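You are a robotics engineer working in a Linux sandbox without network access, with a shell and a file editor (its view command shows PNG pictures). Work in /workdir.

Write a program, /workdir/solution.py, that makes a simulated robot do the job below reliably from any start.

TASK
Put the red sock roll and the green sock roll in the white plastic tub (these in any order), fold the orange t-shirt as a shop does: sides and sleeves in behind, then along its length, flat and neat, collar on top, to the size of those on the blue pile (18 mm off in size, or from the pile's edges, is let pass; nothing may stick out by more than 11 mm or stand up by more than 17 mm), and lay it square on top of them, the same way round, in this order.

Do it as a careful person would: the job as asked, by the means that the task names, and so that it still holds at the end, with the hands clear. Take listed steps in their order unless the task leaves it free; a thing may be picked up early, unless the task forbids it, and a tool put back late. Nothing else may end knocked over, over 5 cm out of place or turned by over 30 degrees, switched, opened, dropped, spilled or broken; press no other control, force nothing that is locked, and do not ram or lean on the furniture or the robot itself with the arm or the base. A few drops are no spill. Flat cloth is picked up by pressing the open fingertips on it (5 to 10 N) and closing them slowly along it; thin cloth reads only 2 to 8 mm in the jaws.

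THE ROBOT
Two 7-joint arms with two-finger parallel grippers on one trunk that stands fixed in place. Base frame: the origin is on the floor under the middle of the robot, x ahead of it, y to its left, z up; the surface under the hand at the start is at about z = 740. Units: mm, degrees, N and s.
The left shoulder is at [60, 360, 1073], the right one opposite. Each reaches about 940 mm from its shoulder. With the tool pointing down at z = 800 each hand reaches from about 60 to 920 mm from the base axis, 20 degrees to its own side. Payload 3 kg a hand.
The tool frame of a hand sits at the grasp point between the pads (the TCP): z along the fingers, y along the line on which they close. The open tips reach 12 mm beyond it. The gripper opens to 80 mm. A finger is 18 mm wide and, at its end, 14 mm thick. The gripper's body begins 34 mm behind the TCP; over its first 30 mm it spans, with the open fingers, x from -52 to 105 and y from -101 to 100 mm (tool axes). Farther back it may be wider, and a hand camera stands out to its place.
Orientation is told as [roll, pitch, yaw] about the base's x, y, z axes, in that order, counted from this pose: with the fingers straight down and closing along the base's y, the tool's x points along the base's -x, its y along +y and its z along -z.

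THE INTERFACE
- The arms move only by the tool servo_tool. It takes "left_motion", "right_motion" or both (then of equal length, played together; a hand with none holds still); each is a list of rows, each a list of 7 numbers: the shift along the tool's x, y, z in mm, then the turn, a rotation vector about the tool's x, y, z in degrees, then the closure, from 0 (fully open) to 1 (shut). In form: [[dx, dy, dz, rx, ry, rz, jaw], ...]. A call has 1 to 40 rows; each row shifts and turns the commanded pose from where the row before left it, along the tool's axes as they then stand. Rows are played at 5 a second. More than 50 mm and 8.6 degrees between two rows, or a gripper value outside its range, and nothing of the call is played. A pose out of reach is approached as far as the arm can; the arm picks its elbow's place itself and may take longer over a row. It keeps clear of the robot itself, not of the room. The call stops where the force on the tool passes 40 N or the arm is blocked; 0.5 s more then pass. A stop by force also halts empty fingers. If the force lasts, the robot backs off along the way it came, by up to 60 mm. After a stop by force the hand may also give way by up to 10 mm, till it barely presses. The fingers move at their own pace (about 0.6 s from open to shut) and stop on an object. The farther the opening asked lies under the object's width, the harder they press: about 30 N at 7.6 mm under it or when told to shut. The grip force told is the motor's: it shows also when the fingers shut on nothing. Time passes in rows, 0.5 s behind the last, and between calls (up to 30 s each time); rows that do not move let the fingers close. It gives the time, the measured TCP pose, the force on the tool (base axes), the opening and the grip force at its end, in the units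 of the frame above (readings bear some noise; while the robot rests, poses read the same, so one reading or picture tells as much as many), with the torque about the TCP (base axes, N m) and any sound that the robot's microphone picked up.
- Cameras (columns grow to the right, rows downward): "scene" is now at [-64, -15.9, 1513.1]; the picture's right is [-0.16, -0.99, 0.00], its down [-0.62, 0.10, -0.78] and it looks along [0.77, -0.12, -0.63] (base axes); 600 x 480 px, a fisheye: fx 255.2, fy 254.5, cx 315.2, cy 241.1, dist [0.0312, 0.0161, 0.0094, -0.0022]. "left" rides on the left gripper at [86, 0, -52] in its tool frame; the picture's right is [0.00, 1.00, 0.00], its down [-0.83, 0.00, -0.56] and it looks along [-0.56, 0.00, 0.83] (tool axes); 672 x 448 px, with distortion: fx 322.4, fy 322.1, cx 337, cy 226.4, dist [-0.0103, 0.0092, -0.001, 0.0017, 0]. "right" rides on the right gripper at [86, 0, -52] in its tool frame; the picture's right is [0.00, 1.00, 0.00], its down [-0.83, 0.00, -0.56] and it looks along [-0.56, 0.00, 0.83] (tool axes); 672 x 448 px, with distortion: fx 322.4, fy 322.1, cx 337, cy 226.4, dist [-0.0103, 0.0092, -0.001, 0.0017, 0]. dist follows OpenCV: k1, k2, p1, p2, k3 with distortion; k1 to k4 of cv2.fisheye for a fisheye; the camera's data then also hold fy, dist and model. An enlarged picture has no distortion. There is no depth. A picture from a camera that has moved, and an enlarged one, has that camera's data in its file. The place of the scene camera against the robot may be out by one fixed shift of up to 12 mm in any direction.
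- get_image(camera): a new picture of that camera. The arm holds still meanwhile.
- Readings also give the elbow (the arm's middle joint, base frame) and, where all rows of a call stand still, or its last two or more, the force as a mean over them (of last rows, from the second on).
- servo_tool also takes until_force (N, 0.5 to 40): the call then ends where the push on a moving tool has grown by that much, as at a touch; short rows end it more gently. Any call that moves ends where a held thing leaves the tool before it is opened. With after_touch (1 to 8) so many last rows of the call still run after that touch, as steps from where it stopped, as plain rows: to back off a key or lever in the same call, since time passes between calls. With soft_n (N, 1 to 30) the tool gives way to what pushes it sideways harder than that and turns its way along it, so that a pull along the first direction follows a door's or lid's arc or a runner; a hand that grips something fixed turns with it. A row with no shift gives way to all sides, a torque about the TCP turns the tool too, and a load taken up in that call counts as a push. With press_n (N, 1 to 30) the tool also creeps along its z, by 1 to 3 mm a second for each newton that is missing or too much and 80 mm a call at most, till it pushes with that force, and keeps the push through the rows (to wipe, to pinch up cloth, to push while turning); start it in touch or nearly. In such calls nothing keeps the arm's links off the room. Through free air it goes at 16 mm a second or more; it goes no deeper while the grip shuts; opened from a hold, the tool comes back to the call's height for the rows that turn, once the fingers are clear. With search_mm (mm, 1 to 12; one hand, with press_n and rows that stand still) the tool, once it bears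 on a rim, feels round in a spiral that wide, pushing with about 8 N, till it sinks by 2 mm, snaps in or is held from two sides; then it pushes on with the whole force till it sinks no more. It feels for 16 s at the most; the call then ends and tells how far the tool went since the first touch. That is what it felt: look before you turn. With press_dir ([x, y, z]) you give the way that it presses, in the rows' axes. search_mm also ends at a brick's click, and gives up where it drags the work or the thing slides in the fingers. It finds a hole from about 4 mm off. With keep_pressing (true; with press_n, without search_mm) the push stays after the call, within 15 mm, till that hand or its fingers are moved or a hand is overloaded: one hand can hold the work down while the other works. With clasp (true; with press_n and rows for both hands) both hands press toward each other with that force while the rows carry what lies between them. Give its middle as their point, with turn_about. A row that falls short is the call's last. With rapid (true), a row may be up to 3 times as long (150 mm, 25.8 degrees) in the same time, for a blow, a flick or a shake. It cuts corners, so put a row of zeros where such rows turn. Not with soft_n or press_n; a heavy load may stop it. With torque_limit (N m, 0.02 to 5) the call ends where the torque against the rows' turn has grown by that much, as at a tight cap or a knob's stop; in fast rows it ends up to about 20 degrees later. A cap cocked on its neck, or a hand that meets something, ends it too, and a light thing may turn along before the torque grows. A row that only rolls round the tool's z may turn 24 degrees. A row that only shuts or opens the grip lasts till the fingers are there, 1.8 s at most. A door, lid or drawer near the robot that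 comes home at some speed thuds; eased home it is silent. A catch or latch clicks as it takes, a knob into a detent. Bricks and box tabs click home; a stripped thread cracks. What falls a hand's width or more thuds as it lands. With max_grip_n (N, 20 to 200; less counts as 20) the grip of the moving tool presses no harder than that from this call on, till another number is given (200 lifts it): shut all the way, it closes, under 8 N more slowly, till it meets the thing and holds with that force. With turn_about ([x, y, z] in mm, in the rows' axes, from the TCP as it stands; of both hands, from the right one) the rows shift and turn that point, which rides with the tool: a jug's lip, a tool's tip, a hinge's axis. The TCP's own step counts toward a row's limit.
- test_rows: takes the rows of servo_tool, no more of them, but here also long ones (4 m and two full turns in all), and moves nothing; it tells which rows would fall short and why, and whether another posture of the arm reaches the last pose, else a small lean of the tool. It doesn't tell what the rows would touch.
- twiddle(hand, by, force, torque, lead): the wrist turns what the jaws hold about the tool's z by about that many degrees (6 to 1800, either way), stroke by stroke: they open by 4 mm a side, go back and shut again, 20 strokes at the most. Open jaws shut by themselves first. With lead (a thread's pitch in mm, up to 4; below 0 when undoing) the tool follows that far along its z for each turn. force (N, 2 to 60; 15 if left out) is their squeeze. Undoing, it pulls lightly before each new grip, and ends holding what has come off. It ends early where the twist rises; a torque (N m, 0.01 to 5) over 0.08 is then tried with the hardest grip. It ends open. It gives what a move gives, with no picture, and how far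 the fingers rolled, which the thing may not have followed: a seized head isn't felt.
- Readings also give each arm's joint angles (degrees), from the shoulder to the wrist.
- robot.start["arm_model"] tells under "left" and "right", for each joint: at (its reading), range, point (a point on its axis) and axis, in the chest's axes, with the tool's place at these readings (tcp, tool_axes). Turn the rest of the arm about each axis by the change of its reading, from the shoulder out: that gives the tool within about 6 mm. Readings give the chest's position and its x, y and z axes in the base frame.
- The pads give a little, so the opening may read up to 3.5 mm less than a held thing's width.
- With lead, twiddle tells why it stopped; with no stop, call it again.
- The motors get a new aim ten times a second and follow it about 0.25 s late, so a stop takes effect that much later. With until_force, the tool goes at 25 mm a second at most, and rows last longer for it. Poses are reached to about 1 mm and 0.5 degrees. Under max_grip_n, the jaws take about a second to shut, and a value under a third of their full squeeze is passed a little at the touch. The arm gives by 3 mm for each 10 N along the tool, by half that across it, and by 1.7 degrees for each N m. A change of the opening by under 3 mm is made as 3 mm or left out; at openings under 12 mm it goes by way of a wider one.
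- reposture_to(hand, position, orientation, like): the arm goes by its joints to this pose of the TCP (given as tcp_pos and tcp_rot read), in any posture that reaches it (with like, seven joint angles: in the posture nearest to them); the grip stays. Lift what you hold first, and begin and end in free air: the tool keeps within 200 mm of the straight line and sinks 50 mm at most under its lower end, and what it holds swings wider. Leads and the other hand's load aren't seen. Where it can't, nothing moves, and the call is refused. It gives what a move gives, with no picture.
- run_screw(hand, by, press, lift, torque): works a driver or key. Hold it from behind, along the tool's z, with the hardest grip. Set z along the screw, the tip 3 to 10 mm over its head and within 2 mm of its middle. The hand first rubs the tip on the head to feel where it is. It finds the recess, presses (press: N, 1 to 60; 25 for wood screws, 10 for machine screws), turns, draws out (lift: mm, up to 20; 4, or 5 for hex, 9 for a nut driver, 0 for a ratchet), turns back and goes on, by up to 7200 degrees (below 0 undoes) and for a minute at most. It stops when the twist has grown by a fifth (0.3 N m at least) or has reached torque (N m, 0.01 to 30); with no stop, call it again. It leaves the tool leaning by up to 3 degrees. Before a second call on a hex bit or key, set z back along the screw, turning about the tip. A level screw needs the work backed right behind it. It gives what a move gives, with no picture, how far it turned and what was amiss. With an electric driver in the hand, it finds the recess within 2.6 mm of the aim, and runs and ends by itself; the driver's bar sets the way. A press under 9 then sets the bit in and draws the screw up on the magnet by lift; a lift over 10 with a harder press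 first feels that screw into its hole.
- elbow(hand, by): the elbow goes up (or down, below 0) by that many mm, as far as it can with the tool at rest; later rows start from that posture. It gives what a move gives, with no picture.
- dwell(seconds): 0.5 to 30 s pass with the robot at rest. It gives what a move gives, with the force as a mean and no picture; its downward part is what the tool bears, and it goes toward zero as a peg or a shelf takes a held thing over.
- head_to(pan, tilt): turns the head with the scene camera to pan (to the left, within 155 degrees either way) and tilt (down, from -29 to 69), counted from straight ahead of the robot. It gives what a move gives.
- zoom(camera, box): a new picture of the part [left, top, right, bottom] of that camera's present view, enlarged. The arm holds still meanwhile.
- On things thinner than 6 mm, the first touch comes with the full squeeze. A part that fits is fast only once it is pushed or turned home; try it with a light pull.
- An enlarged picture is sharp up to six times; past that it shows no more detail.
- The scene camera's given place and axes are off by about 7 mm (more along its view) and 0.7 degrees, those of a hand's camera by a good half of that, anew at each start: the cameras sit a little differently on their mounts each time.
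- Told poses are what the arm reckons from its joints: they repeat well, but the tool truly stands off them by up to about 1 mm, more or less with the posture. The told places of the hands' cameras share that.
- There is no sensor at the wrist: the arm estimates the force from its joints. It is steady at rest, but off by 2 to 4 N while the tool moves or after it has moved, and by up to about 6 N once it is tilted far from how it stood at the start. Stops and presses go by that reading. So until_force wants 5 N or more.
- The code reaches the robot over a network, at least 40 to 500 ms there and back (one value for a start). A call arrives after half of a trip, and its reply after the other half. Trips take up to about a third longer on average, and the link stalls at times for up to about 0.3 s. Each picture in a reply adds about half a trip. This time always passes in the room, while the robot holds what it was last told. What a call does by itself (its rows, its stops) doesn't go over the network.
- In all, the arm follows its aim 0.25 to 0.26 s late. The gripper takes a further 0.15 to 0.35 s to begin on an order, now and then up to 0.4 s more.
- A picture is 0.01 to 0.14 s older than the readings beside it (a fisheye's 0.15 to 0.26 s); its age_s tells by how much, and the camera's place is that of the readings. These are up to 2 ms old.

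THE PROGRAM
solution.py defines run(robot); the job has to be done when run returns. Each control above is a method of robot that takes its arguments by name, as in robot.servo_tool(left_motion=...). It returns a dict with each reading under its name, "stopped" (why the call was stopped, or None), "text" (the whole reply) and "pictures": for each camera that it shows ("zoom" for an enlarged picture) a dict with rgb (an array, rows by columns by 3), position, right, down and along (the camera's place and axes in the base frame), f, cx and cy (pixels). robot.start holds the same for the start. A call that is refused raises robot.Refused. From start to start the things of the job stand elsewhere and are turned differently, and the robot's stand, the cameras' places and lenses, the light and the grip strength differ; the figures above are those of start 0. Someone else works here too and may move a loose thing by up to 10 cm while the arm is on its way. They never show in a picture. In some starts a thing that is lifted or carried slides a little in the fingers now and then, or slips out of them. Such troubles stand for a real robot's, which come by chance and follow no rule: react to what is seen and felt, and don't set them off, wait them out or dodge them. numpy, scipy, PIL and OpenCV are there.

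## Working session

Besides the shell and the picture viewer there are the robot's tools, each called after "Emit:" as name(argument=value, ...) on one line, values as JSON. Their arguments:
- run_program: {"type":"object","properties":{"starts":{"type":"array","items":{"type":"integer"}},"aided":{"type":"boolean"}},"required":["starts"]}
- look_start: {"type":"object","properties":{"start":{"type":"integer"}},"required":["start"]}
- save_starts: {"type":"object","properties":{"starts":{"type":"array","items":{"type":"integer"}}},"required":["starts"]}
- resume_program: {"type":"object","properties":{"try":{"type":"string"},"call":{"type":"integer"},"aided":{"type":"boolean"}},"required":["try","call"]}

Start 0 reads:
time: 0.0
left_tcp_pos: [545.5, 212.6, 1009.0]
left_tcp_rot: [0.0, 0.0, 0.0]
left_ft_force: [0.0, 0.0, 0.0]
left_torque: [0.0, 0.0, 0.0]
left_width: 80.1
left_gripper_force: 0.0
left_joint angles: [11.3, -2.5, 5.5, 131.3, 0.3, 51.2, 16.7]
left_elbow: [125.0, 338.9, 1391.8]
right_tcp_pos: [554.6, -268.7, 1054.1]
right_tcp_rot: [0.0, 0.0, 0.0]
right_ft_force: [0.0, 0.0, 0.0]
right_torque: [0.0, 0.0, 0.0]
right_width: 80.1
right_gripper_force: 0.1
right_joint angles: [5.8, -6.5, 4.5, 128.8, 0.6, 57.8, 10.0]
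right_elbow: [105.1, -348.9, 1396.0]
chest position: [0.1, 0.2, 1072.9]
chest axes: [[1.0, 0.0, 0.0], [0.0, 1.0, 0.0], [0.0, 0.0, 1.0]]
head pan, tilt: [-9.0, 39.0]
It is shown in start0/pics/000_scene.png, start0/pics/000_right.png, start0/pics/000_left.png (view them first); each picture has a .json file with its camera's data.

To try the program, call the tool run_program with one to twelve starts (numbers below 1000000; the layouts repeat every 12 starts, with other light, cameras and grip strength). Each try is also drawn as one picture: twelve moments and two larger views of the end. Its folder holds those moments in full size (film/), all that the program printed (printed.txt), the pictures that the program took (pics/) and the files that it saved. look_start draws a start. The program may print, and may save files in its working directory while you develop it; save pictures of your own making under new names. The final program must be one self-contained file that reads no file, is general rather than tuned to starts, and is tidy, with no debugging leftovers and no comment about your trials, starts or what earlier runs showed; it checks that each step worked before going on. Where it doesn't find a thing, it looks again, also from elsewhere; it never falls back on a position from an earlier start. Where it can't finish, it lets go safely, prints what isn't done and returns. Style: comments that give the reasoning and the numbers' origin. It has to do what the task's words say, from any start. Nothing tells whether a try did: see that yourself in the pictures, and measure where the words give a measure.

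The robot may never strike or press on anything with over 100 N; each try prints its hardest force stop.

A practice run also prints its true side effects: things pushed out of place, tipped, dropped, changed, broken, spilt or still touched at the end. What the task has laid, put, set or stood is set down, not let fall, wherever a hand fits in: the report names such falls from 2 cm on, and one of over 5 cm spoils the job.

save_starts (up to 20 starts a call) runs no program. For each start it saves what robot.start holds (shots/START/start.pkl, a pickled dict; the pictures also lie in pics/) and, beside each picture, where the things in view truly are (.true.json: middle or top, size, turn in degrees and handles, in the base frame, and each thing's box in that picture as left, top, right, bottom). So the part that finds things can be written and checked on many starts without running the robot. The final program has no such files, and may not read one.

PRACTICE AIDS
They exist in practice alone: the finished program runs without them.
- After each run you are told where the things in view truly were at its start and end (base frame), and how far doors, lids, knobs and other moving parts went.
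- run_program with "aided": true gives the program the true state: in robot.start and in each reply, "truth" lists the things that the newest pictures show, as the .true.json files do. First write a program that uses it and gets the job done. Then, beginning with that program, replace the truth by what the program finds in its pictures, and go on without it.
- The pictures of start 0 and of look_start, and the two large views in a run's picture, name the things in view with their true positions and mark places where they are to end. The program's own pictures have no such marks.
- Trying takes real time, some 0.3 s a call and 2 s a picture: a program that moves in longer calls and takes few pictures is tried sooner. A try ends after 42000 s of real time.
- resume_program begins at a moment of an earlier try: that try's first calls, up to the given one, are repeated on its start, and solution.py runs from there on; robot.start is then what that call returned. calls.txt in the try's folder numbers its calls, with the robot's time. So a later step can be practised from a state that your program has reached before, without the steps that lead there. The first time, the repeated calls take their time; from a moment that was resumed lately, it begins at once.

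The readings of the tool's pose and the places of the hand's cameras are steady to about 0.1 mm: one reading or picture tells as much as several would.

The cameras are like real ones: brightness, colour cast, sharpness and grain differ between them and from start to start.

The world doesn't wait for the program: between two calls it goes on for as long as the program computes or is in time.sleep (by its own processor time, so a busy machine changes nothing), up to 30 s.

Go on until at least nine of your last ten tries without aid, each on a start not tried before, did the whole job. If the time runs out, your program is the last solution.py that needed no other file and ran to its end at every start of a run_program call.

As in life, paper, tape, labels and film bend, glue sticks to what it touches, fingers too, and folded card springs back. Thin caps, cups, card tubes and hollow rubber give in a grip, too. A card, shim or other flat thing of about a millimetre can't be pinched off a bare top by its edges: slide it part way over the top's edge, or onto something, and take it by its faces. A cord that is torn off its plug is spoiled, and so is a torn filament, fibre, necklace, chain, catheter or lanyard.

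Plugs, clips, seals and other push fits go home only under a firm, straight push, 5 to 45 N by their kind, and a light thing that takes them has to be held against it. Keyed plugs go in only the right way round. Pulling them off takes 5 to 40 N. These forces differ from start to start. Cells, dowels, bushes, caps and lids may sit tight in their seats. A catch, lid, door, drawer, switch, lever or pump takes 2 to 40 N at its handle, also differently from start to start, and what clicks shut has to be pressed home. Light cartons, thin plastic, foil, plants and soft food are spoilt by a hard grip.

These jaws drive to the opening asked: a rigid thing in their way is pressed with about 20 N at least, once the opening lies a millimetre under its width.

```bash
cd /workdir; ls -laR . | head -50; cat start0/pics/*.json; nproc; free -g; python3 -c "import numpy, scipy, cv2, PIL; print(numpy.__version__, scipy.__version__, cv2.__version__, PIL.__version__)"; python3 --version; pip list 2>/dev/null
```

```text
.:
total 16
drwxr-xr-x  4 agent agent 4096 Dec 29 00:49 .
drwxr-xr-x 22 root  root  4096 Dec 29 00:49 ..
drwxr-xr-x  2 agent agent 4096 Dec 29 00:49 pics
drwxr-xr-x  3 agent agent 4096 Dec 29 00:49 start0

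./pics:
total 8
drwxr-xr-x 2 agent agent 4096 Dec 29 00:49 .
drwxr-xr-x 4 agent agent 4096 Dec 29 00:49 ..

./start0:
total 12
drwxr-xr-x 3 agent agent 4096 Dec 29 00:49 .
drwxr-xr-x 4 agent agent 4096 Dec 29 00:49 ..
drwxr-xr-x 2 agent agent 4096 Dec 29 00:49 pics

./start0/pics:
total 1148
drwxr-xr-x 2 agent agent   4096 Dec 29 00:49 .
drwxr-xr-x 3 agent agent   4096 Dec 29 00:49 ..
-rw-r--r-- 1 agent agent    272 Jan  1  1970 000_left.json
-rw-r--r-- 1 agent agent 341549 Jan  1  1970 000_left.png
-rw-r--r-- 1 agent agent    273 Jan  1  1970 000_right.json
-rw-r--r-- 1 agent agent 353146 Jan  1  1970 000_right.png
-rw-r--r-- 1 agent agent    272 Jan  1  1970 000_scene.json
-rw-r--r-- 1 agent agent 451546 Jan  1  1970 000_scene.png
{"position": [459.8, 212.7, 1061.1], "right": [0.0017, 1.0, -0.0011], "down": [0.8263, -0.0008, 0.5631], "along": [0.5631, -0.002, -0.8263], "f": 322.4, "cx": 337.0, "cy": 226.4, "fy": 322.1, "dist": [-0.0103, 0.0092, -0.001, 0.0017, 0], "model": "radial", "age_s": 0.052}{"position": [468.2, -269.0, 1106.2], "right": [0.0024, 1.0, -0.0007], "down": [0.8267, -0.0015, 0.5627], "along": [0.5627, -0.0019, -0.8267], "f": 322.4, "cx": 337.0, "cy": 226.4, "fy": 322.1, "dist": [-0.0103, 0.0092, -0.001, 0.0017, 0], "model": "radial", "age_s": 0.04}{"position": [-64.0, -15.9, 1513.1], "right": [-0.1566, -0.9877, 0.0], "down": [-0.6219, 0.0986, -0.7769], "along": [0.7673, -0.1217, -0.6297], "f": 255.2, "cx": 315.2, "cy": 241.1, "fy": 254.5, "dist": [0.0312, 0.0161, 0.0094, -0.0022], "model": "fisheye", "age_s": 0.19}2
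               total        used        free      shared  buff/cache   available
Mem:               3           0           3           0           0           3
Swap:              0           0           0
2.3.5 1.16.1 4.12.0 12.3.0
Python 3.13.15
```

View /workdir/start0/pics/000_scene.png

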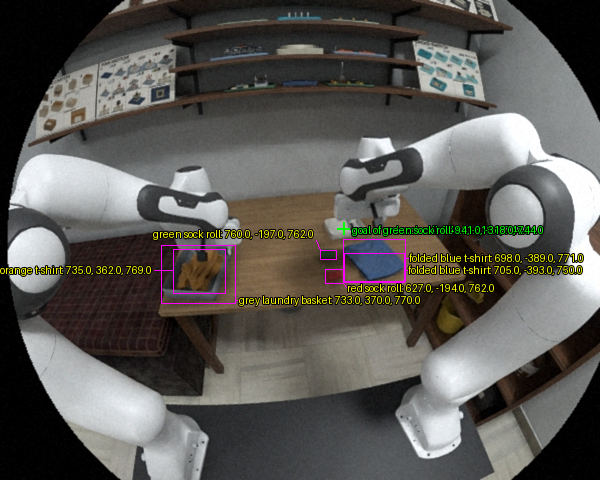

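View /workdir/start0/pics/000_left.png

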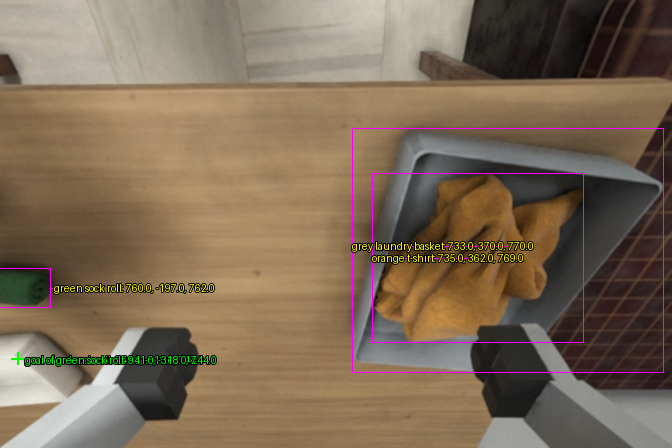

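View /workdir/start0/pics/000_right.png

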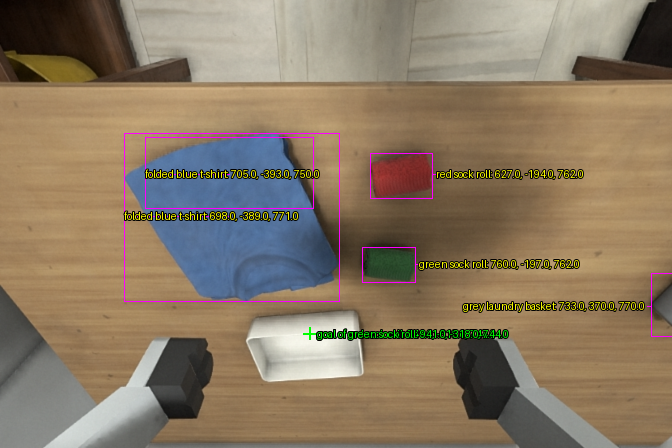

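Emit:
save_starts(starts=[0,1,2,3,4,5,6,7,8,9,10,11,12,13,14,15,16,17,18,19])

```text
shots/0: start.pkl, pics/000_scene.true.json, pics/000_right.true.json, pics/000_left.true.json
shots/1: start.pkl, pics/000_scene.true.json, pics/000_right.true.json, pics/000_left.true.json
shots/2: start.pkl, pics/000_scene.true.json, pics/000_right.true.json, pics/000_left.true.json
shots/3: start.pkl, pics/000_scene.true.json, pics/000_right.true.json, pics/000_left.true.json
shots/4: start.pkl, pics/000_scene.true.json, pics/000_right.true.json, pics/000_left.true.json
shots/5: start.pkl, pics/000_scene.true.json, pics/000_right.true.json, pics/000_left.true.json
shots/6: start.pkl, pics/000_scene.true.json, pics/000_right.true.json, pics/000_left.true.json
shots/7: start.pkl, pics/000_scene.true.json, pics/000_right.true.json, pics/000_left.true.json
shots/8: start.pkl, pics/000_scene.true.json, pics/000_right.true.json, pics/000_left.true.json
shots/9: start.pkl, pics/000_scene.true.json, pics/000_right.true.json, pics/000_left.true.json
shots/10: start.pkl, pics/000_scene.true.json, pics/000_right.true.json, pics/000_left.true.json
shots/11: start.pkl, pics/000_scene.true.json, pics/000_right.true.json, pics/000_left.true.json
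shots/12: start.pkl, pics/000_scene.true.json, pics/000_right.true.json, pics/000_left.true.json
shots/13: start.pkl, pics/000_scene.true.json, pics/000_right.true.json, pics/000_left.true.json
shots/14: start.pkl, pics/000_scene.true.json, pics/000_right.true.json, pics/000_left.true.json
shots/15: start.pkl, pics/000_scene.true.json, pics/000_right.true.json, pics/000_left.true.json
shots/16: start.pkl, pics/000_scene.true.json, pics/000_right.true.json, pics/000_left.true.json
shots/17: start.pkl, pics/000_scene.true.json, pics/000_right.true.json, pics/000_left.true.json
shots/18: start.pkl, pics/000_scene.true.json, pics/000_right.true.json, pics/000_left.true.json
shots/19: start.pkl, pics/000_scene.true.json, pics/000_right.true.json, pics/000_left.true.json
```

Emit:
look_start(start=1)

```text
time: 0.0
left_tcp_pos: [491.5, 246.2, 1016.5]
left_tcp_rot: [0.0, 0.0, -0.1]
left_ft_force: [0.0, 0.0, 0.0]
left_torque: [0.0, 0.0, 0.0]
left_width: 80.0
left_gripper_force: 0.1
left_joint angles: [7.5, -13.5, 7.2, 142.1, 2.1, 51.3, 13.1]
left_elbow: [64.9, 348.9, 1398.9]
right_tcp_pos: [484.8, -238.6, 1046.6]
right_tcp_rot: [0.2, 0.0, -0.2]
right_ft_force: [0.0, 0.0, 0.0]
right_torque: [0.0, 0.0, 0.0]
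right_width: 80.0
right_gripper_force: 0.0
right_joint angles: [7.9, -16.7, 7.8, 140.5, 2.9, 56.1, 13.9]
right_elbow: [45.8, -351.0, 1399.0]
chest position: [-0.2, 0.1, 1072.9]
chest axes: [[1.0, 0.0, 0.0], [0.0, 1.0, 0.0], [0.0, 0.0, 1.0]]
head pan, tilt: [12.1, 40.8]
pictures: runs/002_start1/pics/000_scene.png, runs/002_start1/pics/000_right.png, runs/002_start1/pics/000_left.png
```

```bash
cd /workdir; cat shots/0/pics/000_scene.true.json; echo; cat shots/0/pics/000_right.true.json; echo; python3 -c "
import pickle
d=pickle.load(open('shots/0/start.pkl','rb'))
for k,v in d.items():
    if k=='pictures':
        for c,p in v.items(): print(c,{a:(b if a!='rgb' else b.shape) for a,b in p.items()})
    else: print(k,repr(v))
"; ls runs runs/*
```

```text
{"time_s": 0.0, "things": [{"name": "red sock roll", "centre": [627.0, -194.0, 762.0], "size": [64.0, 53.0, 45.0], "yaw": -79.0, "tilt": 0, "foot_top_z": [740.0, 785.0], "box": [325, 269, 343, 283]}, {"name": "tub", "top": [941.0, -318.0, 744.0], "size": [174.0, 119.0], "yaw": -84.0}, {"name": "green sock roll", "centre": [760.0, -197.0, 762.0], "size": [64.0, 53.0, 45.0], "yaw": -99.0, "tilt": 0, "foot_top_z": [740.0, 785.0], "box": [320, 250, 336, 259]}, {"name": "orange t-shirt", "centre": [735.0, 362.0, 769.0], "corners": [[647.0, 482.0, 748.0], [609.0, 359.0, 761.0], [800.0, 261.0, 756.0], [847.0, 357.0, 759.0]], "top_z": 828.0, "own_corners": [[723.0, 277.0, 746.0], [768.0, 355.0, 758.0], [633.0, 356.0, 745.0], [806.0, 336.0, 745.0]], "lies_open": 0.19, "neck": [659.0, 440.0, 747.0], "box": [173, 249, 225, 293]}, {"name": "folded blue t-shirt", "centre": [698.0, -389.0, 771.0], "size": [215.0, 244.0, 21.0], "yaw": -75.0, "tilt": 0, "foot_top_z": [761.0, 781.0], "box": [343, 239, 405, 281]}, {"name": "grey laundry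 basket", "centre": [733.0, 370.0, 770.0], "size": [230.0, 305.0, 60.0], "yaw": -99.0, "tilt": 0, "foot_top_z": [740.0, 800.0], "box": [161, 245, 235, 303]}, {"name": "folded blue t-shirt", "centre": [705.0, -393.0, 750.0], "size": [215.0, 244.0, 21.0], "yaw": -77.0, "tilt": 0, "foot_top_z": [740.0, 761.0], "box": [344, 253, 404, 282]}]}
{"time_s": 0.0, "things": [{"name": "red sock roll", "centre": [627.0, -194.0, 762.0], "size": [64.0, 53.0, 45.0], "yaw": -79.0, "tilt": 0, "foot_top_z": [740.0, 785.0], "box": [370, 153, 432, 198]}, {"name": "tub", "top": [941.0, -318.0, 744.0], "size": [174.0, 119.0], "yaw": -84.0}, {"name": "green sock roll", "centre": [760.0, -197.0, 762.0], "size": [64.0, 53.0, 45.0], "yaw": -99.0, "tilt": 0, "foot_top_z": [740.0, 785.0], "box": [362, 247, 415, 282]}, {"name": "orange t-shirt", "centre": [735.0, 362.0, 769.0], "corners": [[647.0, 482.0, 748.0], [609.0, 359.0, 761.0], [800.0, 261.0, 756.0], [847.0, 357.0, 759.0]], "top_z": 828.0, "own_corners": [[723.0, 277.0, 746.0], [768.0, 355.0, 758.0], [633.0, 356.0, 745.0], [806.0, 336.0, 745.0]], "lies_open": 0.19, "neck": [659.0, 440.0, 747.0]}, {"name": "folded blue t-shirt", "centre": [698.0, -389.0, 771.0], "size": [215.0, 244.0, 21.0], "yaw": -75.0, "tilt": 0, "foot_top_z": [761.0, 781.0], "box": [124, 133, 339, 301]}, {"name": "grey laundry basket", "centre": [733.0, 370.0, 770.0], "size": [230.0, 305.0, 60.0], "yaw": -99.0, "tilt": 0, "foot_top_z": [740.0, 800.0], "box": [651, 273, 683, 336]}, {"name": "folded blue t-shirt", "centre": [705.0, -393.0, 750.0], "size": [215.0, 244.0, 21.0], "yaw": -77.0, "tilt": 0, "foot_top_z": [740.0, 761.0], "box": [145, 137, 313, 208]}]}
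stopped None
text 'time: 0.0\nleft_tcp_pos: [545.5, 212.6, 1009.0]\nleft_tcp_rot: [0.0, 0.0, 0.0]\nleft_ft_force: [0.0, 0.0, 0.0]\nleft_torque: [0.0, 0.0, 0.0]\nleft_width: 80.1\nleft_gripper_force: 0.0\nleft_joint angles: [11.3, -2.5, 5.5, 131.3, 0.3, 51.2, 16.7]\nleft_elbow: [125.0, 338.9, 1391.8]\nright_tcp_pos: [554.6, -268.7, 1054.1]\nright_tcp_rot: [0.0, 0.0, 0.0]\nright_ft_force: [0.0, 0.0, 0.0]\nright_torque: [0.0, 0.0, 0.0]\nright_width: 80.1\nright_gripper_force: 0.1\nright_joint angles: [5.8, -6.5, 4.5, 128.8, 0.6, 57.8, 10.0]\nright_elbow: [105.1, -348.9, 1396.0]\nchest position: [0.1, 0.2, 1072.9]\nchest axes: [[1.0, 0.0, 0.0], [0.0, 1.0, 0.0], [0.0, 0.0, 1.0]]\nhead pan, tilt: [-9.0, 39.0]'
time 0.0
left_tcp_pos [545.5, 212.6, 1009.0]
left_tcp_rot [0.0, 0.0, 0.0]
left_ft_force [0.0, 0.0, 0.0]
left_torque [0.0, 0.0, 0.0]
left_width 80.1
left_gripper_force 0.0
left_joint angles [11.3, -2.5, 5.5, 131.3, 0.3, 51.2, 16.7]
left_elbow [125.0, 338.9, 1391.8]
right_tcp_pos [554.6, -268.7, 1054.1]
right_tcp_rot [0.0, 0.0, 0.0]
right_ft_force [0.0, 0.0, 0.0]
right_torque [0.0, 0.0, 0.0]
right_width 80.1
right_gripper_force 0.1
right_joint angles [5.8, -6.5, 4.5, 128.8, 0.6, 57.8, 10.0]
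right_elbow [105.1, -348.9, 1396.0]
chest position [0.1, 0.2, 1072.9]
chest axes [[1.0, 0.0, 0.0], [0.0, 1.0, 0.0], [0.0, 0.0, 1.0]]
head pan, tilt [-9.0, 39.0]
scene {'position': array([ -64. ,  -15.9, 1513.1]), 'right': array([-0.1566, -0.9877,  0.    ]), 'down': array([-0.6219,  0.0986, -0.7769]), 'along': array([ 0.7673, -0.1217, -0.6297]), 'f': 255.2, 'cx': 315.2, 'cy': 241.1, 'fy': 254.5, 'dist': array([ 0.0312,  0.0161,  0.0094, -0.0022]), 'model': 'fisheye', 'age_s': 0.19, 'rgb': (480, 600, 3)}
right {'position': array([ 468.2, -269. , 1106.2]), 'right': array([ 2.4e-03,  1.0e+00, -7.0e-04]), 'down': array([ 0.8267, -0.0015,  0.5627]), 'along': array([ 0.5627, -0.0019, -0.8267]), 'f': 322.4, 'cx': 337.0, 'cy': 226.4, 'fy': 322.1, 'dist': array([-0.0103,  0.0092, -0.001 ,  0.0017,  0.    ]), 'model': 'radial', 'age_s': 0.04, 'rgb': (448, 672, 3)}
left {'position': array([ 459.8,  212.7, 1061.1]), 'right': array([ 0.0017,  1.    , -0.0011]), 'down': array([ 8.263e-01, -8.000e-04,  5.631e-01]), 'along': array([ 0.5631, -0.002 , -0.8263]), 'f': 322.4, 'cx': 337.0, 'cy': 226.4, 'fy': 322.1, 'dist': array([-0.0103,  0.0092, -0.001 ,  0.0017,  0.    ]), 'model': 'radial', 'age_s': 0.052, 'rgb': (448, 672, 3)}
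arm_model {'left': {'at': [11.33, -2.52, 5.5, 131.33, 0.31, 51.18, 16.65], 'range': [[-164.0, 164.0], [-99.0, 99.0], [-164.0, 164.0], [6.0, 174.0], [-164.0, 164.0], [-33.0, 179.0], [-209.0, 119.0]], 'point': [[60.0, 360.0, 0.0], [60.0, 360.0, 0.0], [46.4, 362.7, 315.7], [125.3, 338.9, 319.3], [461.4, 238.0, 142.8], [461.4, 238.0, 142.8], [545.7, 212.8, 35.8]], 'axis': [[0.0, 0.0, -1.0], [0.1965, 0.9805, 0.0], [0.0431, -0.0086, -0.999], [0.2895, 0.9572, 0.0042], [-0.7465, 0.223, 0.6269], [0.2863, 0.9581, 0.0001], [0.0, -0.0001, 1.0]], 'slides': [False, False, False, False, False, False, False], 'tcp': [545.7, 212.8, -64.2], 'tool_axes': [[-1.0, -0.0003, 0.0], [-0.0003, 1.0, 0.0001], [0.0, 0.0001, -1.0]]}, 'right': {'at': [5.79, -6.5, 4.55, 128.75, 0.62, 57.76, 10.0], 'range': [[-164.0, 164.0], [-99.0, 99.0], [-164.0, 164.0], [6.0, 174.0], [-164.0, 164.0], [-33.0, 179.0], [-209.0, 119.0]], 'point': [[60.0, -360.0, 0.0], [60.0, -360.0, 0.0], [24.4, -363.6, 314.0], [105.1, -348.9, 323.3], [468.1, -284.1, 188.0], [468.1, -284.1, 188.0], [554.7, -268.8, 81.0]], 'axis': [[0.0, 0.0, 1.0], [-0.1009, 0.9949, 0.0], [-0.1126, -0.0114, 0.9936], [-0.1789, 0.9838, -0.009], [0.8327, 0.1465, -0.5339], [-0.1732, 0.9849, 0.0002], [-0.0006, 0.0001, -1.0]], 'slides': [False, False, False, False, False, False, False], 'tcp': [554.6, -268.8, -19.0], 'tool_axes': [[-1.0, 0.0005, 0.0006], [0.0005, 1.0, 0.0001], [-0.0006, 0.0001, -1.0]]}}
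runs:
002_start1

runs/002_start1:
pics
```

```bash
cd /workdir; mkdir -p view; cat > mont.py <<'E'
import sys
from PIL import Image, ImageDraw
def mont(files,out,cols=3,w=None,labels=None):
    ims=[Image.open(f).convert('RGB') if isinstance(f,str) else Image.fromarray(f) for f in files]
    if w: ims=[i.resize((w,int(i.height*w/i.width)),Image.LANCZOS) for i in ims]
    W=max(i.width for i in ims);H=max(i.height for i in ims)
    rows=(len(ims)+cols-1)//cols
    M=Image.new('RGB',(W*cols,H*rows))
    for k,i in enumerate(ims):
        M.paste(i,((k%cols)*W,(k//cols)*H))
        t=labels[k] if labels else (files[k].split('/')[-1] if isinstance(files[k],str) else str(k))
        ImageDraw.Draw(M).text(((k%cols)*W+3,(k//cols)*H+3),t,fill=(255,255,0))
    M.save(out)
if __name__=='__main__':
    mont(sys.argv[4:],sys.argv[1],int(sys.argv[2]),int(sys.argv[3]) or None)
E
python3 -c "
from mont import mont
mont([f'shots/{i}/pics/000_scene.png' for i in range(12)],'view/a.png',4,480,[str(i) for i in range(12)])
mont([f'shots/{i}/pics/000_{c}.png' for i in range(12) for c in ('right','left')],'view/b.png',4,448,[str(i//2) for i in range(24)])
"
```

```text
(no output)
```

View /workdir/view/a.png

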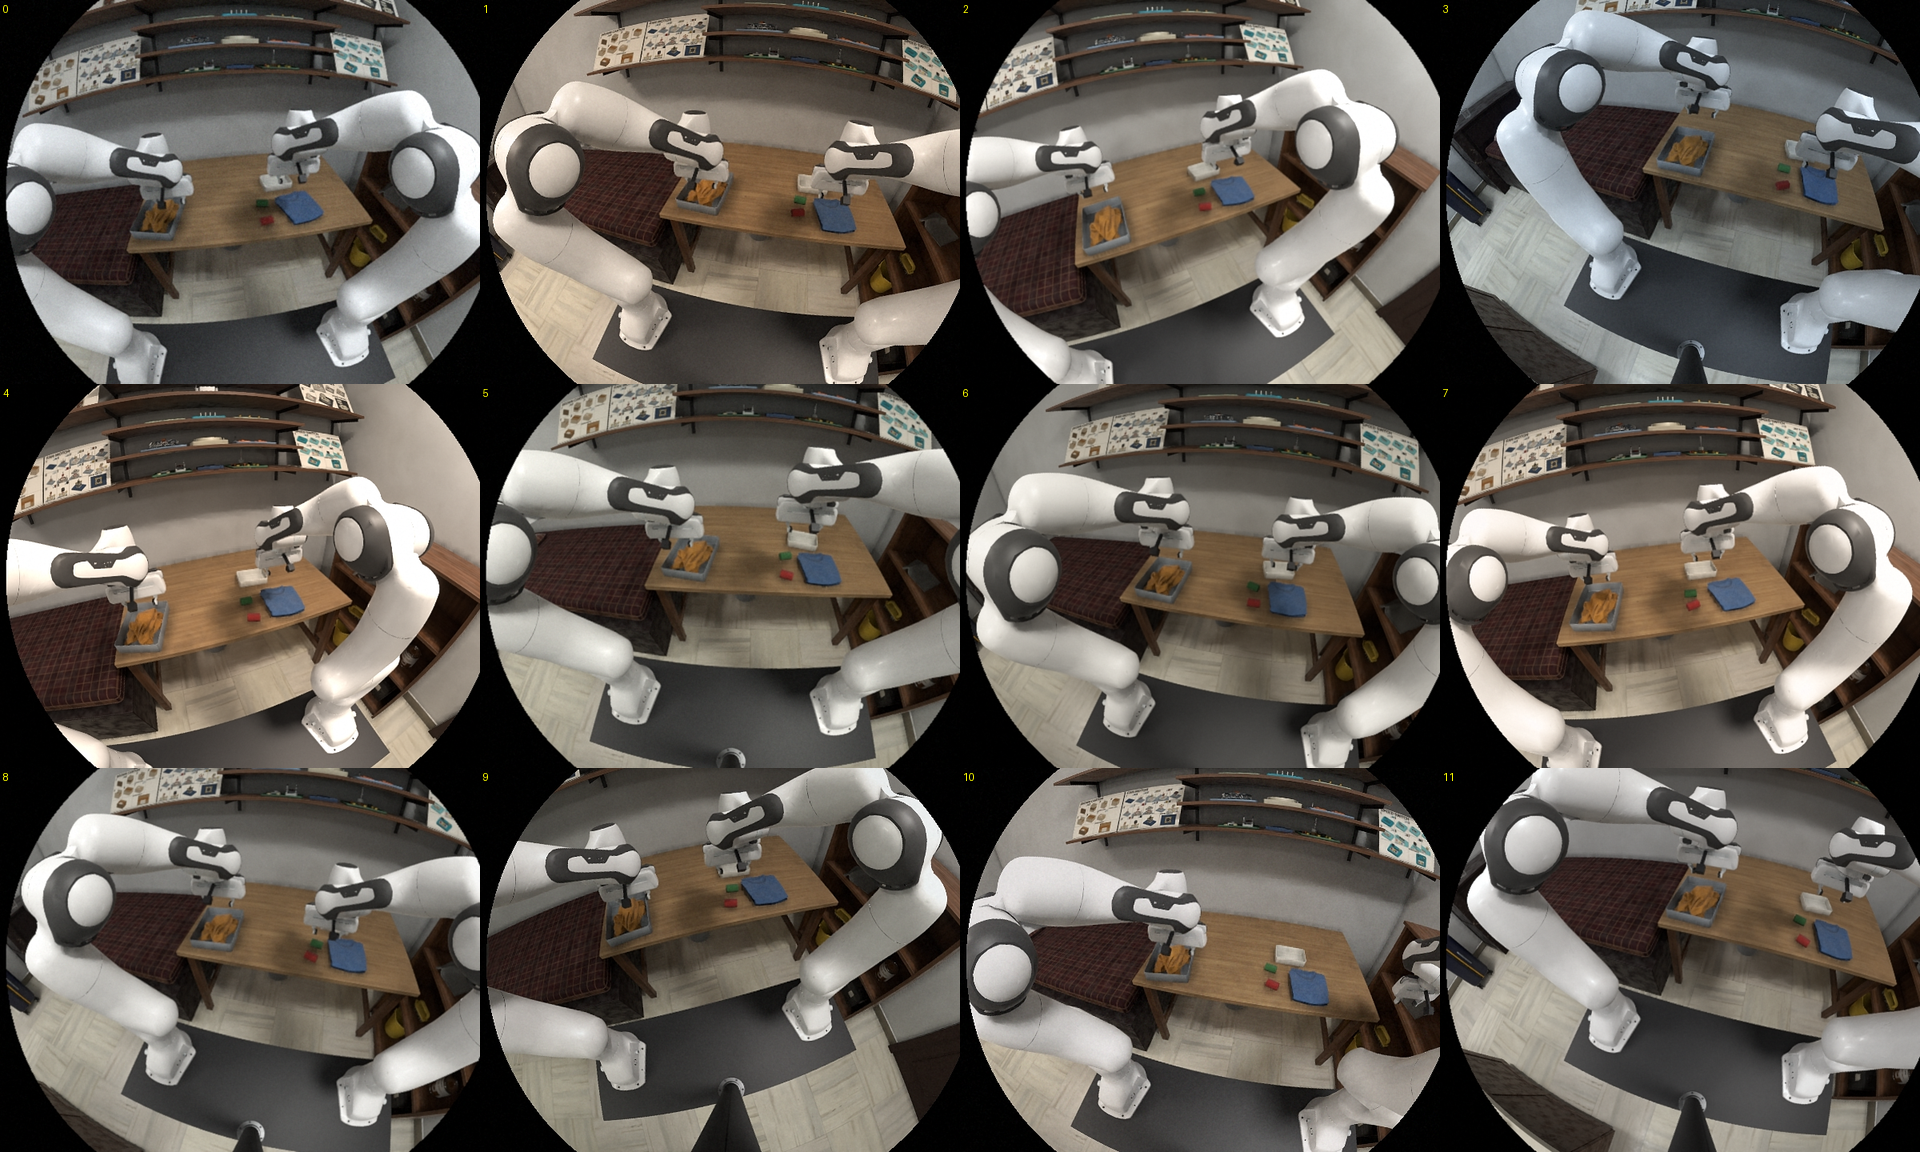

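View /workdir/view/b.png

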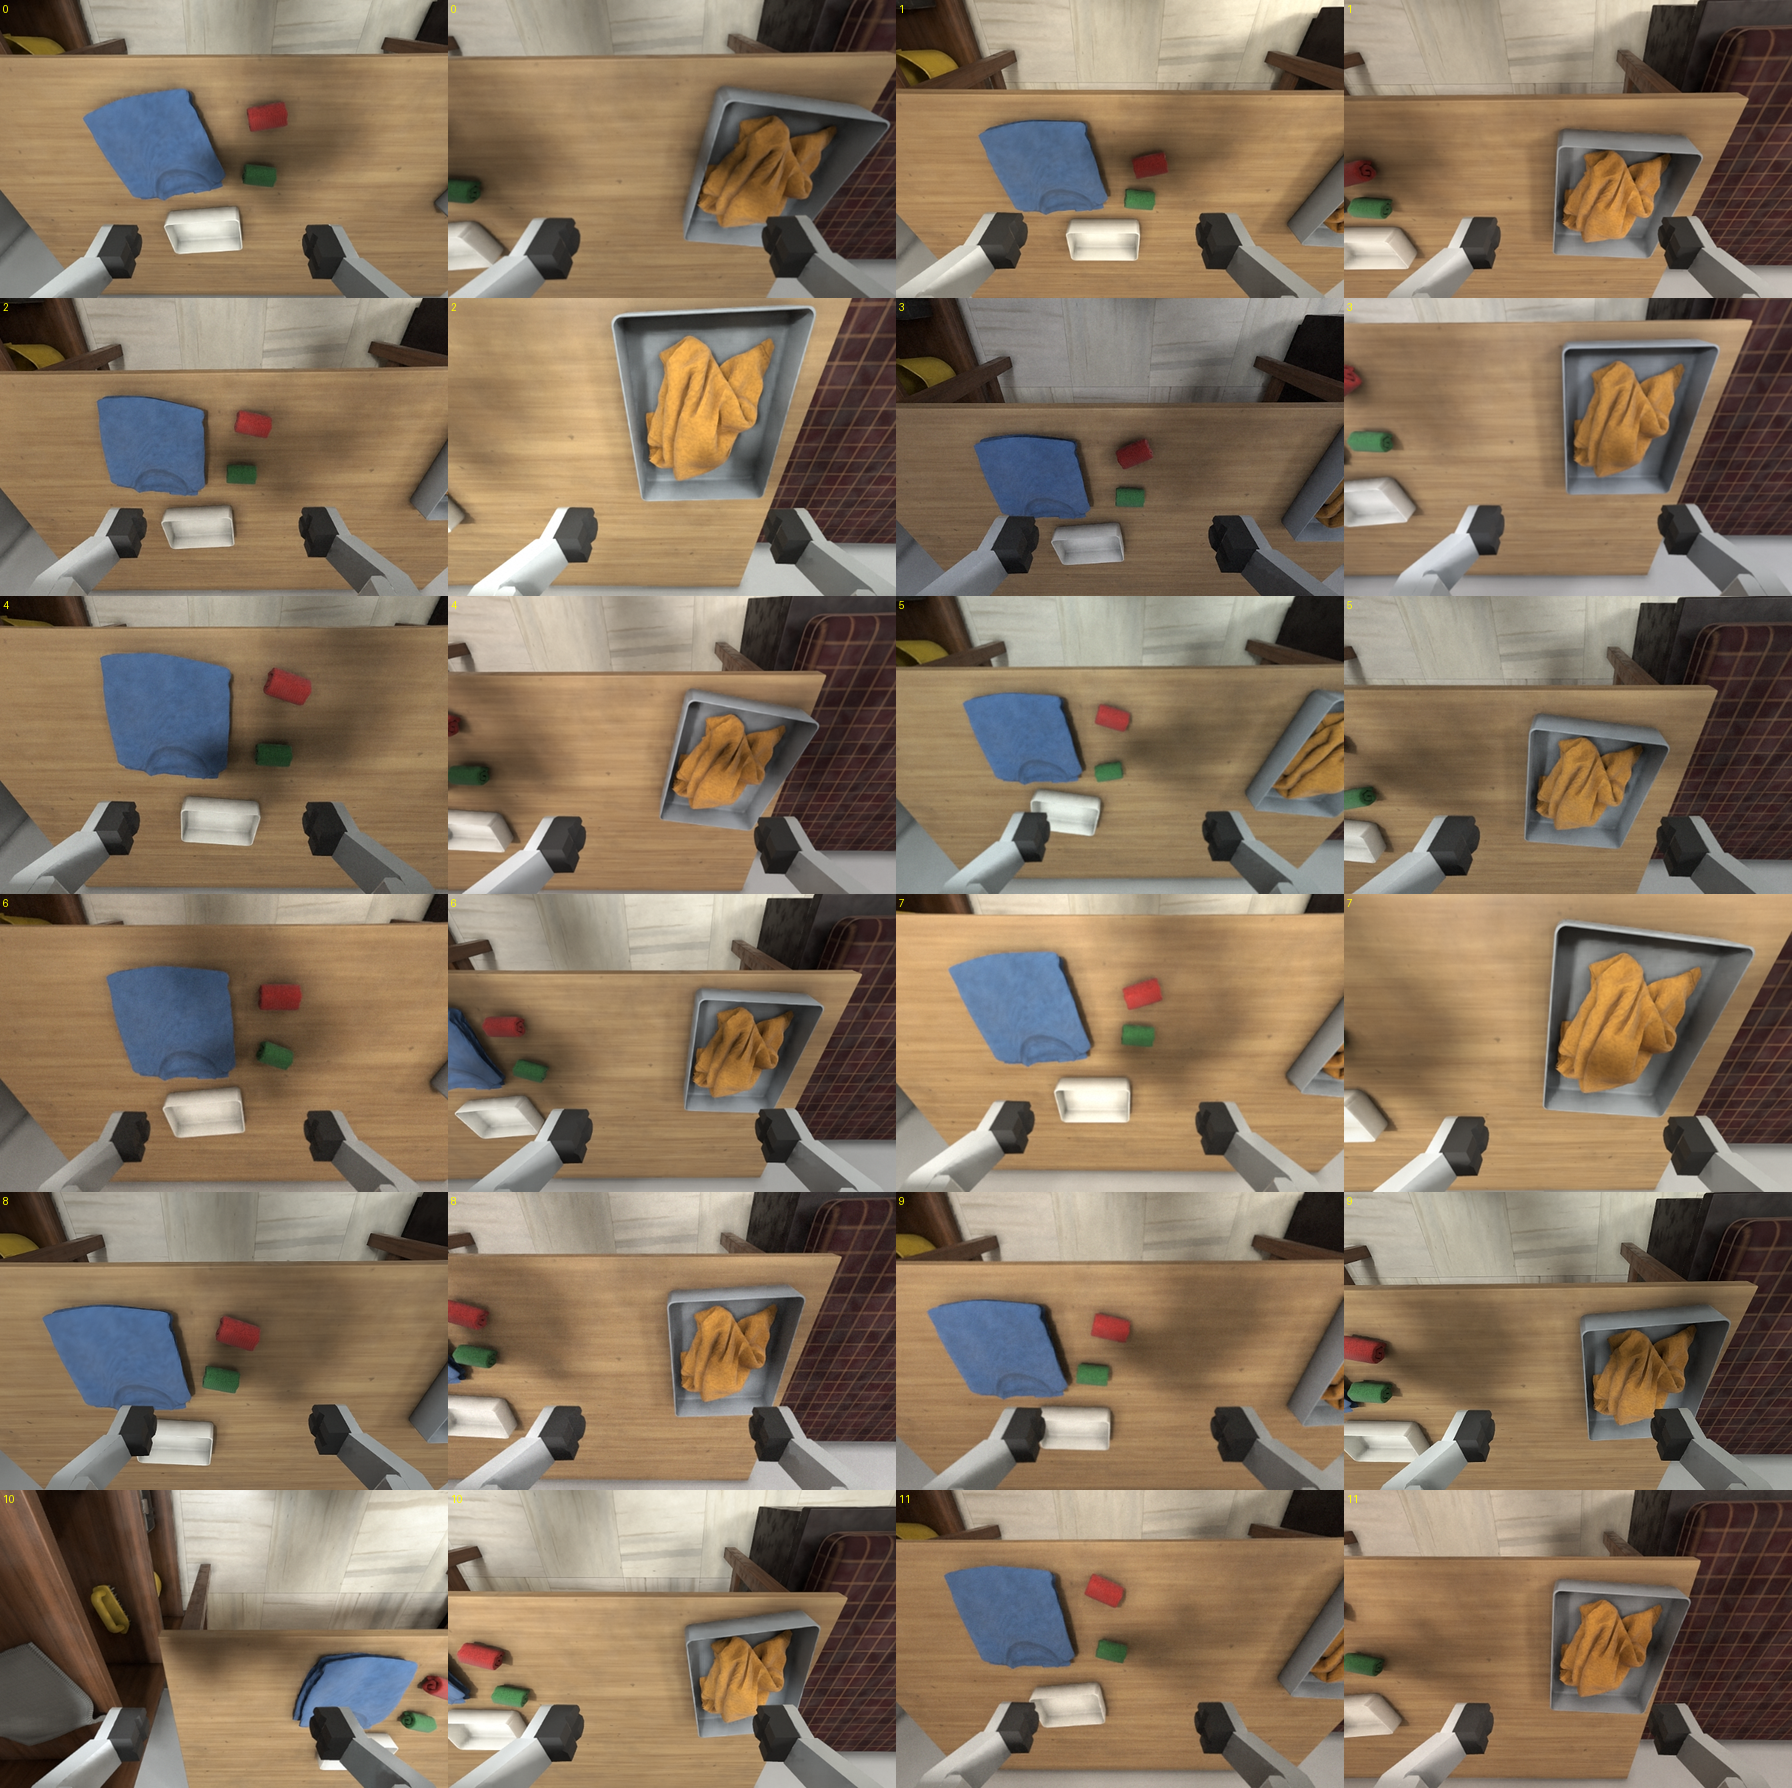

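```bash
cd /workdir; python3 -c "
import json,pickle
for i in range(20):
    d=json.load(open(f'shots/{i}/pics/000_scene.true.json'))
    s=pickle.load(open(f'shots/{i}/start.pkl','rb'))
    print(i,s['left_tcp_pos'],s['right_tcp_pos'],s['left_tcp_rot'],s['right_tcp_rot'])
    o=''
    for t in d['things']:
        if 'orange' in t['name']:
            if i<4: print('    ',t['centre'],t['own_corners'],t['neck'],t['lies_open'])
        else: o+=' %s %s %d;'%(t['name'][:4],[int(v) for v in t.get('centre',t.get('top'))],t['yaw'])
    if i<14: print('   ',o)
"
```

```text
0 [545.5, 212.6, 1009.0] [554.6, -268.7, 1054.1] [0.0, 0.0, 0.0] [0.0, 0.0, 0.0]
     [735.0, 362.0, 769.0] [[723.0, 277.0, 746.0], [768.0, 355.0, 758.0], [633.0, 356.0, 745.0], [806.0, 336.0, 745.0]] [659.0, 440.0, 747.0] 0.19
     red  [627, -194, 762] -79; tub [941, -318, 744] -84; gree [760, -197, 762] -99; fold [698, -389, 771] -75; grey [733, 370, 770] -99; fold [705, -393, 750] -77;
1 [491.5, 246.2, 1016.5] [484.8, -238.6, 1046.6] [0.0, 0.0, -0.1] [0.2, 0.0, -0.2]
     [742.0, 318.0, 769.0] [[737.0, 233.0, 746.0], [774.0, 314.0, 758.0], [641.0, 304.0, 745.0], [814.0, 297.0, 745.0]] [660.0, 390.0, 747.0] 0.19
     red  [669, -173, 762] -75; tub [917, -275, 744] -90; gree [767, -191, 762] -98; fold [685, -374, 771] -83; grey [739, 326, 770] -94; fold [692, -378, 750] -86;
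2 [630.7, 153.4, 1027.9] [520.1, -386.0, 1070.1] [0.0, 0.0, 0.0] [0.0, -0.1, 0.0]
     [712.0, 191.0, 769.0] [[716.0, 105.0, 746.0], [744.0, 190.0, 758.0], [613.0, 165.0, 745.0], [785.0, 178.0, 745.0]] [622.0, 253.0, 747.0] 0.19
     red  [624, -332, 762] -104; tub [936, -455, 744] -86; gree [750, -349, 762] -94; grey [708, 198, 770] -88; fold [683, -526, 771] -97; fold [689, -532, 750] -100;
3 [590.6, 192.9, 1078.1] [453.2, -250.1, 1059.1] [0.0, 0.1, 0.0] [0.0, 0.0, 0.0]
     [711.0, 285.0, 769.0] [[713.0, 199.0, 746.0], [744.0, 283.0, 758.0], [612.0, 262.0, 745.0], [785.0, 270.0, 745.0]] [624.0, 350.0, 747.0] 0.19
     red  [621, -221, 762] -62; tub [927, -335, 744] -83; gree [744, -229, 762] -93; grey [708, 292, 770] -90; fold [693, -427, 771] -89; fold [699, -432, 750] -92;
4 [509.1, 160.0, 1071.2] [579.6, -391.1, 1039.8] [0.0, 0.0, 0.0] [0.0, 0.0, 0.0]
     red  [613, -292, 762] -109; tub [947, -403, 744] -96; gree [747, -297, 762] -94; fold [678, -482, 771] -95; fold [684, -488, 750] -98; grey [721, 269, 770] -101;
5 [488.6, 231.0, 1041.3] [514.2, -210.0, 1103.0] [0.0, 0.1, 0.1] [0.0, 0.0, -0.1]
     red  [625, -230, 762] -109; tub [920, -368, 744] -102; gree [771, -240, 762] -78; grey [734, 263, 770] -98; fold [683, -414, 771] -87; fold [690, -419, 750] -90;
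6 [494.9, 312.0, 1102.9] [586.3, -130.0, 1047.1] [0.0, 0.0, 0.0] [0.0, -0.1, 0.1]
     red  [637, -39, 762] -91; tub [935, -177, 744] -83; gree [760, -32, 762] -113; fold [699, -215, 771] -89; fold [705, -220, 750] -91; grey [713, 466, 770] -93;
7 [632.7, 236.1, 1012.6] [591.1, -218.1, 1082.3] [0.0, 0.0, 0.0] [0.0, 0.0, -0.1]
     red  [656, -175, 762] -72; tub [940, -283, 744] -90; gree [746, -181, 762] -96; grey [734, 317, 770] -96; fold [698, -394, 771] -82; fold [705, -399, 750] -85;
8 [531.1, 284.5, 1080.6] [539.8, -138.9, 1001.5] [-0.1, 0.0, 0.1] [0.0, 0.0, 0.0]
     red  [635, -121, 762] -111; tub [943, -264, 744] -96; gree [737, -150, 762] -106; fold [699, -315, 771] -89; fold [705, -320, 750] -91; grey [735, 398, 770] -87;
9 [496.2, 163.3, 1031.3] [526.0, -207.1, 1048.0] [-0.2, 0.1, 0.0] [-0.1, -0.2, 0.0]
     red  [640, -228, 762] -105; tub [937, -328, 744] -93; gree [754, -268, 762] -98; grey [720, 309, 770] -85; fold [698, -431, 771] -88; fold [705, -437, 750] -90;
10 [457.5, 251.2, 1060.6] [390.0, -619.2, 1037.3] [0.0, 0.0, 0.0] [0.0, 0.0, 0.0]
     red  [655, -141, 762] -112; tub [909, -249, 744] -92; gree [777, -132, 762] -106; grey [719, 414, 770] -81;
11 [524.5, 148.6, 1073.9] [549.4, -300.8, 1090.0] [0.0, 0.0, 0.0] [0.0, 0.0, 0.0]
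     red  [615, -332, 762] -116; tub [941, -440, 744] -83; gree [757, -322, 762] -107; grey [720, 227, 770] -94; fold [681, -510, 771] -89; fold [688, -515, 750] -91;
12 [485.4, 258.2, 1062.3] [611.2, -235.1, 1056.7] [0.0, 0.0, 0.0] [0.0, 0.0, 0.0]
     red  [627, -194, 762] -79; tub [941, -318, 744] -84; gree [760, -197, 762] -99; fold [698, -389, 771] -75; fold [705, -393, 750] -77; grey [733, 370, 770] -99;
13 [604.5, 237.2, 1019.7] [591.6, -205.0, 1027.5] [0.0, 0.0, 0.0] [0.0, 0.0, 0.0]
     red  [669, -173, 762] -75; tub [917, -275, 744] -90; gree [767, -191, 762] -98; grey [739, 326, 770] -94; fold [685, -374, 771] -83; fold [692, -378, 750] -86; whit [917, -275, 762] -90;
14 [566.4, 95.6, 1105.5] [583.3, -332.5, 1013.5] [0.0, 0.0, 0.0] [-0.1, 0.2, 0.1]
15 [643.2, 238.5, 1067.3] [522.7, -262.2, 1103.9] [0.0, 0.0, 0.0] [0.0, 0.0, 0.0]
16 [516.0, 186.2, 1020.0] [610.3, -277.3, 1012.6] [0.0, 0.0, 0.1] [0.0, -0.1, 0.0]
17 [582.9, 203.3, 1080.1] [572.1, -347.0, 1093.2] [0.0, 0.0, 0.0] [0.0, 0.1, 0.0]
18 [421.1, 352.2, 1103.4] [573.2, -154.5, 1096.7] [0.0, 0.0, 0.1] [0.0, 0.0, 0.0]
19 [582.4, 236.3, 1067.0] [575.2, -223.7, 1081.9] [0.0, 0.0, 0.0] [0.0, 0.0, 0.0]
```

```bash
cd /workdir; mkdir -p src; cat > src/base0.py <<'E'
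import time, pickle
import numpy as np
import cv2
from scipy.spatial.transform import Rotation

HANDS = ("left", "right")
DOWN = np.diag([-1.0, 1.0, -1.0])

def attitude(roll=0.0, pitch=0.0, yaw=0.0):
    return Rotation.from_euler("xyz", [roll, pitch, yaw], degrees=True).as_matrix() @ DOWN

class Arms:
    def __init__(self, robot):
        self.robot = robot
        self.now = robot.start
        self.jaw = {h: (0.0 if self.now[h + "_width"] > 75 else 1.0 if self.now[h + "_gripper_force"] > 10 else 1 - self.now[h + "_width"] / 80) for h in HANDS}
    def pos(self, h): return np.array(self.now[h + "_tcp_pos"], float)
    def rot(self, h): return attitude(*self.now[h + "_tcp_rot"])
    def width(self, h): return self.now[h + "_width"]
    def rows(self, h, poses):
        p, R = self.pos(h), self.rot(h)
        out = []
        for q, S, jaw in poses:
            out.append([*map(float, R.T @ (q - p)), *map(float, Rotation.from_matrix(R.T @ S).as_rotvec(degrees=True)), float(jaw)])
            p, R = q, S
        return out
    def play(self, paths, **opt):
        n = len(next(iter(paths.values())))
        for k in range(0, n, 40):
            args = {h + "_motion": self.rows(h, p[k:k + 40]) for h, p in paths.items()}
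            t = time.time()
            self.now = self.robot.servo_tool(**args, **opt)
            for h, p in paths.items(): self.jaw[h] = p[min(k + 40, n) - 1][2]
            print("  t=%.1f real %.1f" % (self.now["time"], time.time() - t), *["%s %s %s w%.1f F%s" % (h[0], self.now[h + "_tcp_pos"], self.now[h + "_tcp_rot"], self.width(h), self.now[h + "_ft_force"]) for h in paths], self.now["stopped"] or "")
            if self.now["stopped"]: return False
        return True
    def move(self, step=40.0, turn=8.0, rest=0, n=0, opt={}, **goals):
        """goals: hand=(pos, R, jaw) or list of such"""
        goals = {h: (g if isinstance(g, list) else [g]) for h, g in goals.items()}
        cur = {h: (self.pos(h), self.rot(h), self.jaw[h]) for h in goals}
        paths = {h: [] for h in goals}
        for k in range(max(map(len, goals.values()))):
            nxt, m = {}, max(n, 1)
            for h, g in goals.items():
                g = tuple(g[min(k, len(g) - 1)]) + (None, None)
                p = cur[h][0] if g[0] is None else np.array(g[0], float)
                R = cur[h][1] if g[1] is None else g[1]
                j = cur[h][2] if g[2] is None else g[2]
                rv = Rotation.from_matrix(cur[h][1].T @ R).as_rotvec()
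                m = max(m, int(np.ceil(np.linalg.norm(p - cur[h][0]) / step)), int(np.ceil(np.degrees(np.linalg.norm(rv)) / turn)))
                nxt[h] = (p, R, j, rv)
            for h, (p, R, j, rv) in nxt.items():
                p0, R0, j0 = cur[h]
                for s in np.arange(1, m + 1) / m:
                    paths[h].append((p0 + s * (p - p0), R0 @ Rotation.from_rotvec(rv * s).as_matrix(), j0 + s * (j - j0)))
                cur[h] = (p, R, j)
        for h in paths: paths[h] += [paths[h][-1]] * rest
        return self.play(paths, **opt)
    def look(self, cam, box=None, name=None):
        r = self.robot.zoom(camera=cam, box=[int(b) for b in box]) if box is not None else self.robot.get_image(camera=cam)
        pic = r["pictures"]["zoom" if box is not None else cam]
        for t in r.get("truth") or []:
            if isinstance(t, dict) and "orange" in t.get("name", ""): print("   TRUTH", t)
        if name:
            pickle.dump(dict(pic, truth=r.get("truth")), open(name + ".pkl", "wb"))
        return pic
E
cat > src/x1.py <<'E'
def run(robot):
    a = Arms(robot)
    print(repr(robot.start.get("truth"))[:600])
    a.move(left=([620, 362, 1000], attitude(0, 20, 0)), right=([600, -389, 1050], attitude(0, 20, 0)))
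    print(a.now["text"]); print(a.now.keys(), list(a.now["pictures"]))
    a.look("left", name="l0"); a.look("right", name="r0")
    r = robot.head_to(pan=0, tilt=42); print(r["text"], list(r["pictures"]))
    p = a.look("scene", [200, 160, 420, 320], name="z0"); print({k: (v if k != "rgb" else v.shape) for k, v in p.items()})
    p = a.look("right", [180, 100, 500, 350], name="z1"); print({k: (v if k != "rgb" else v.shape) for k, v in p.items()})
    for x in (900, 920, 940):
        print(robot.test_rows(right_motion=a.rows("right", [(np.array([x, -318, 775.]), attitude(), 0)]))["text"])
    a.move(left=([735, 362, 850], attitude(0, 0, 0), 0.3), right=([450, -450, 1050], attitude()))
    a.move(left=([735, 362, 780],), step=15)
    a.move(left=(None, None, 1.0), n=5, rest=3)
    a.move(left=[([735, 362, 1250],), ([735, 50, 1300],)], rest=3)
    a.look("scene", name="s1"); a.look("scene", [200, 100, 420, 320], name="z2")
E
cat src/base0.py src/x1.py > solution.py
```

```text
(no output)
```

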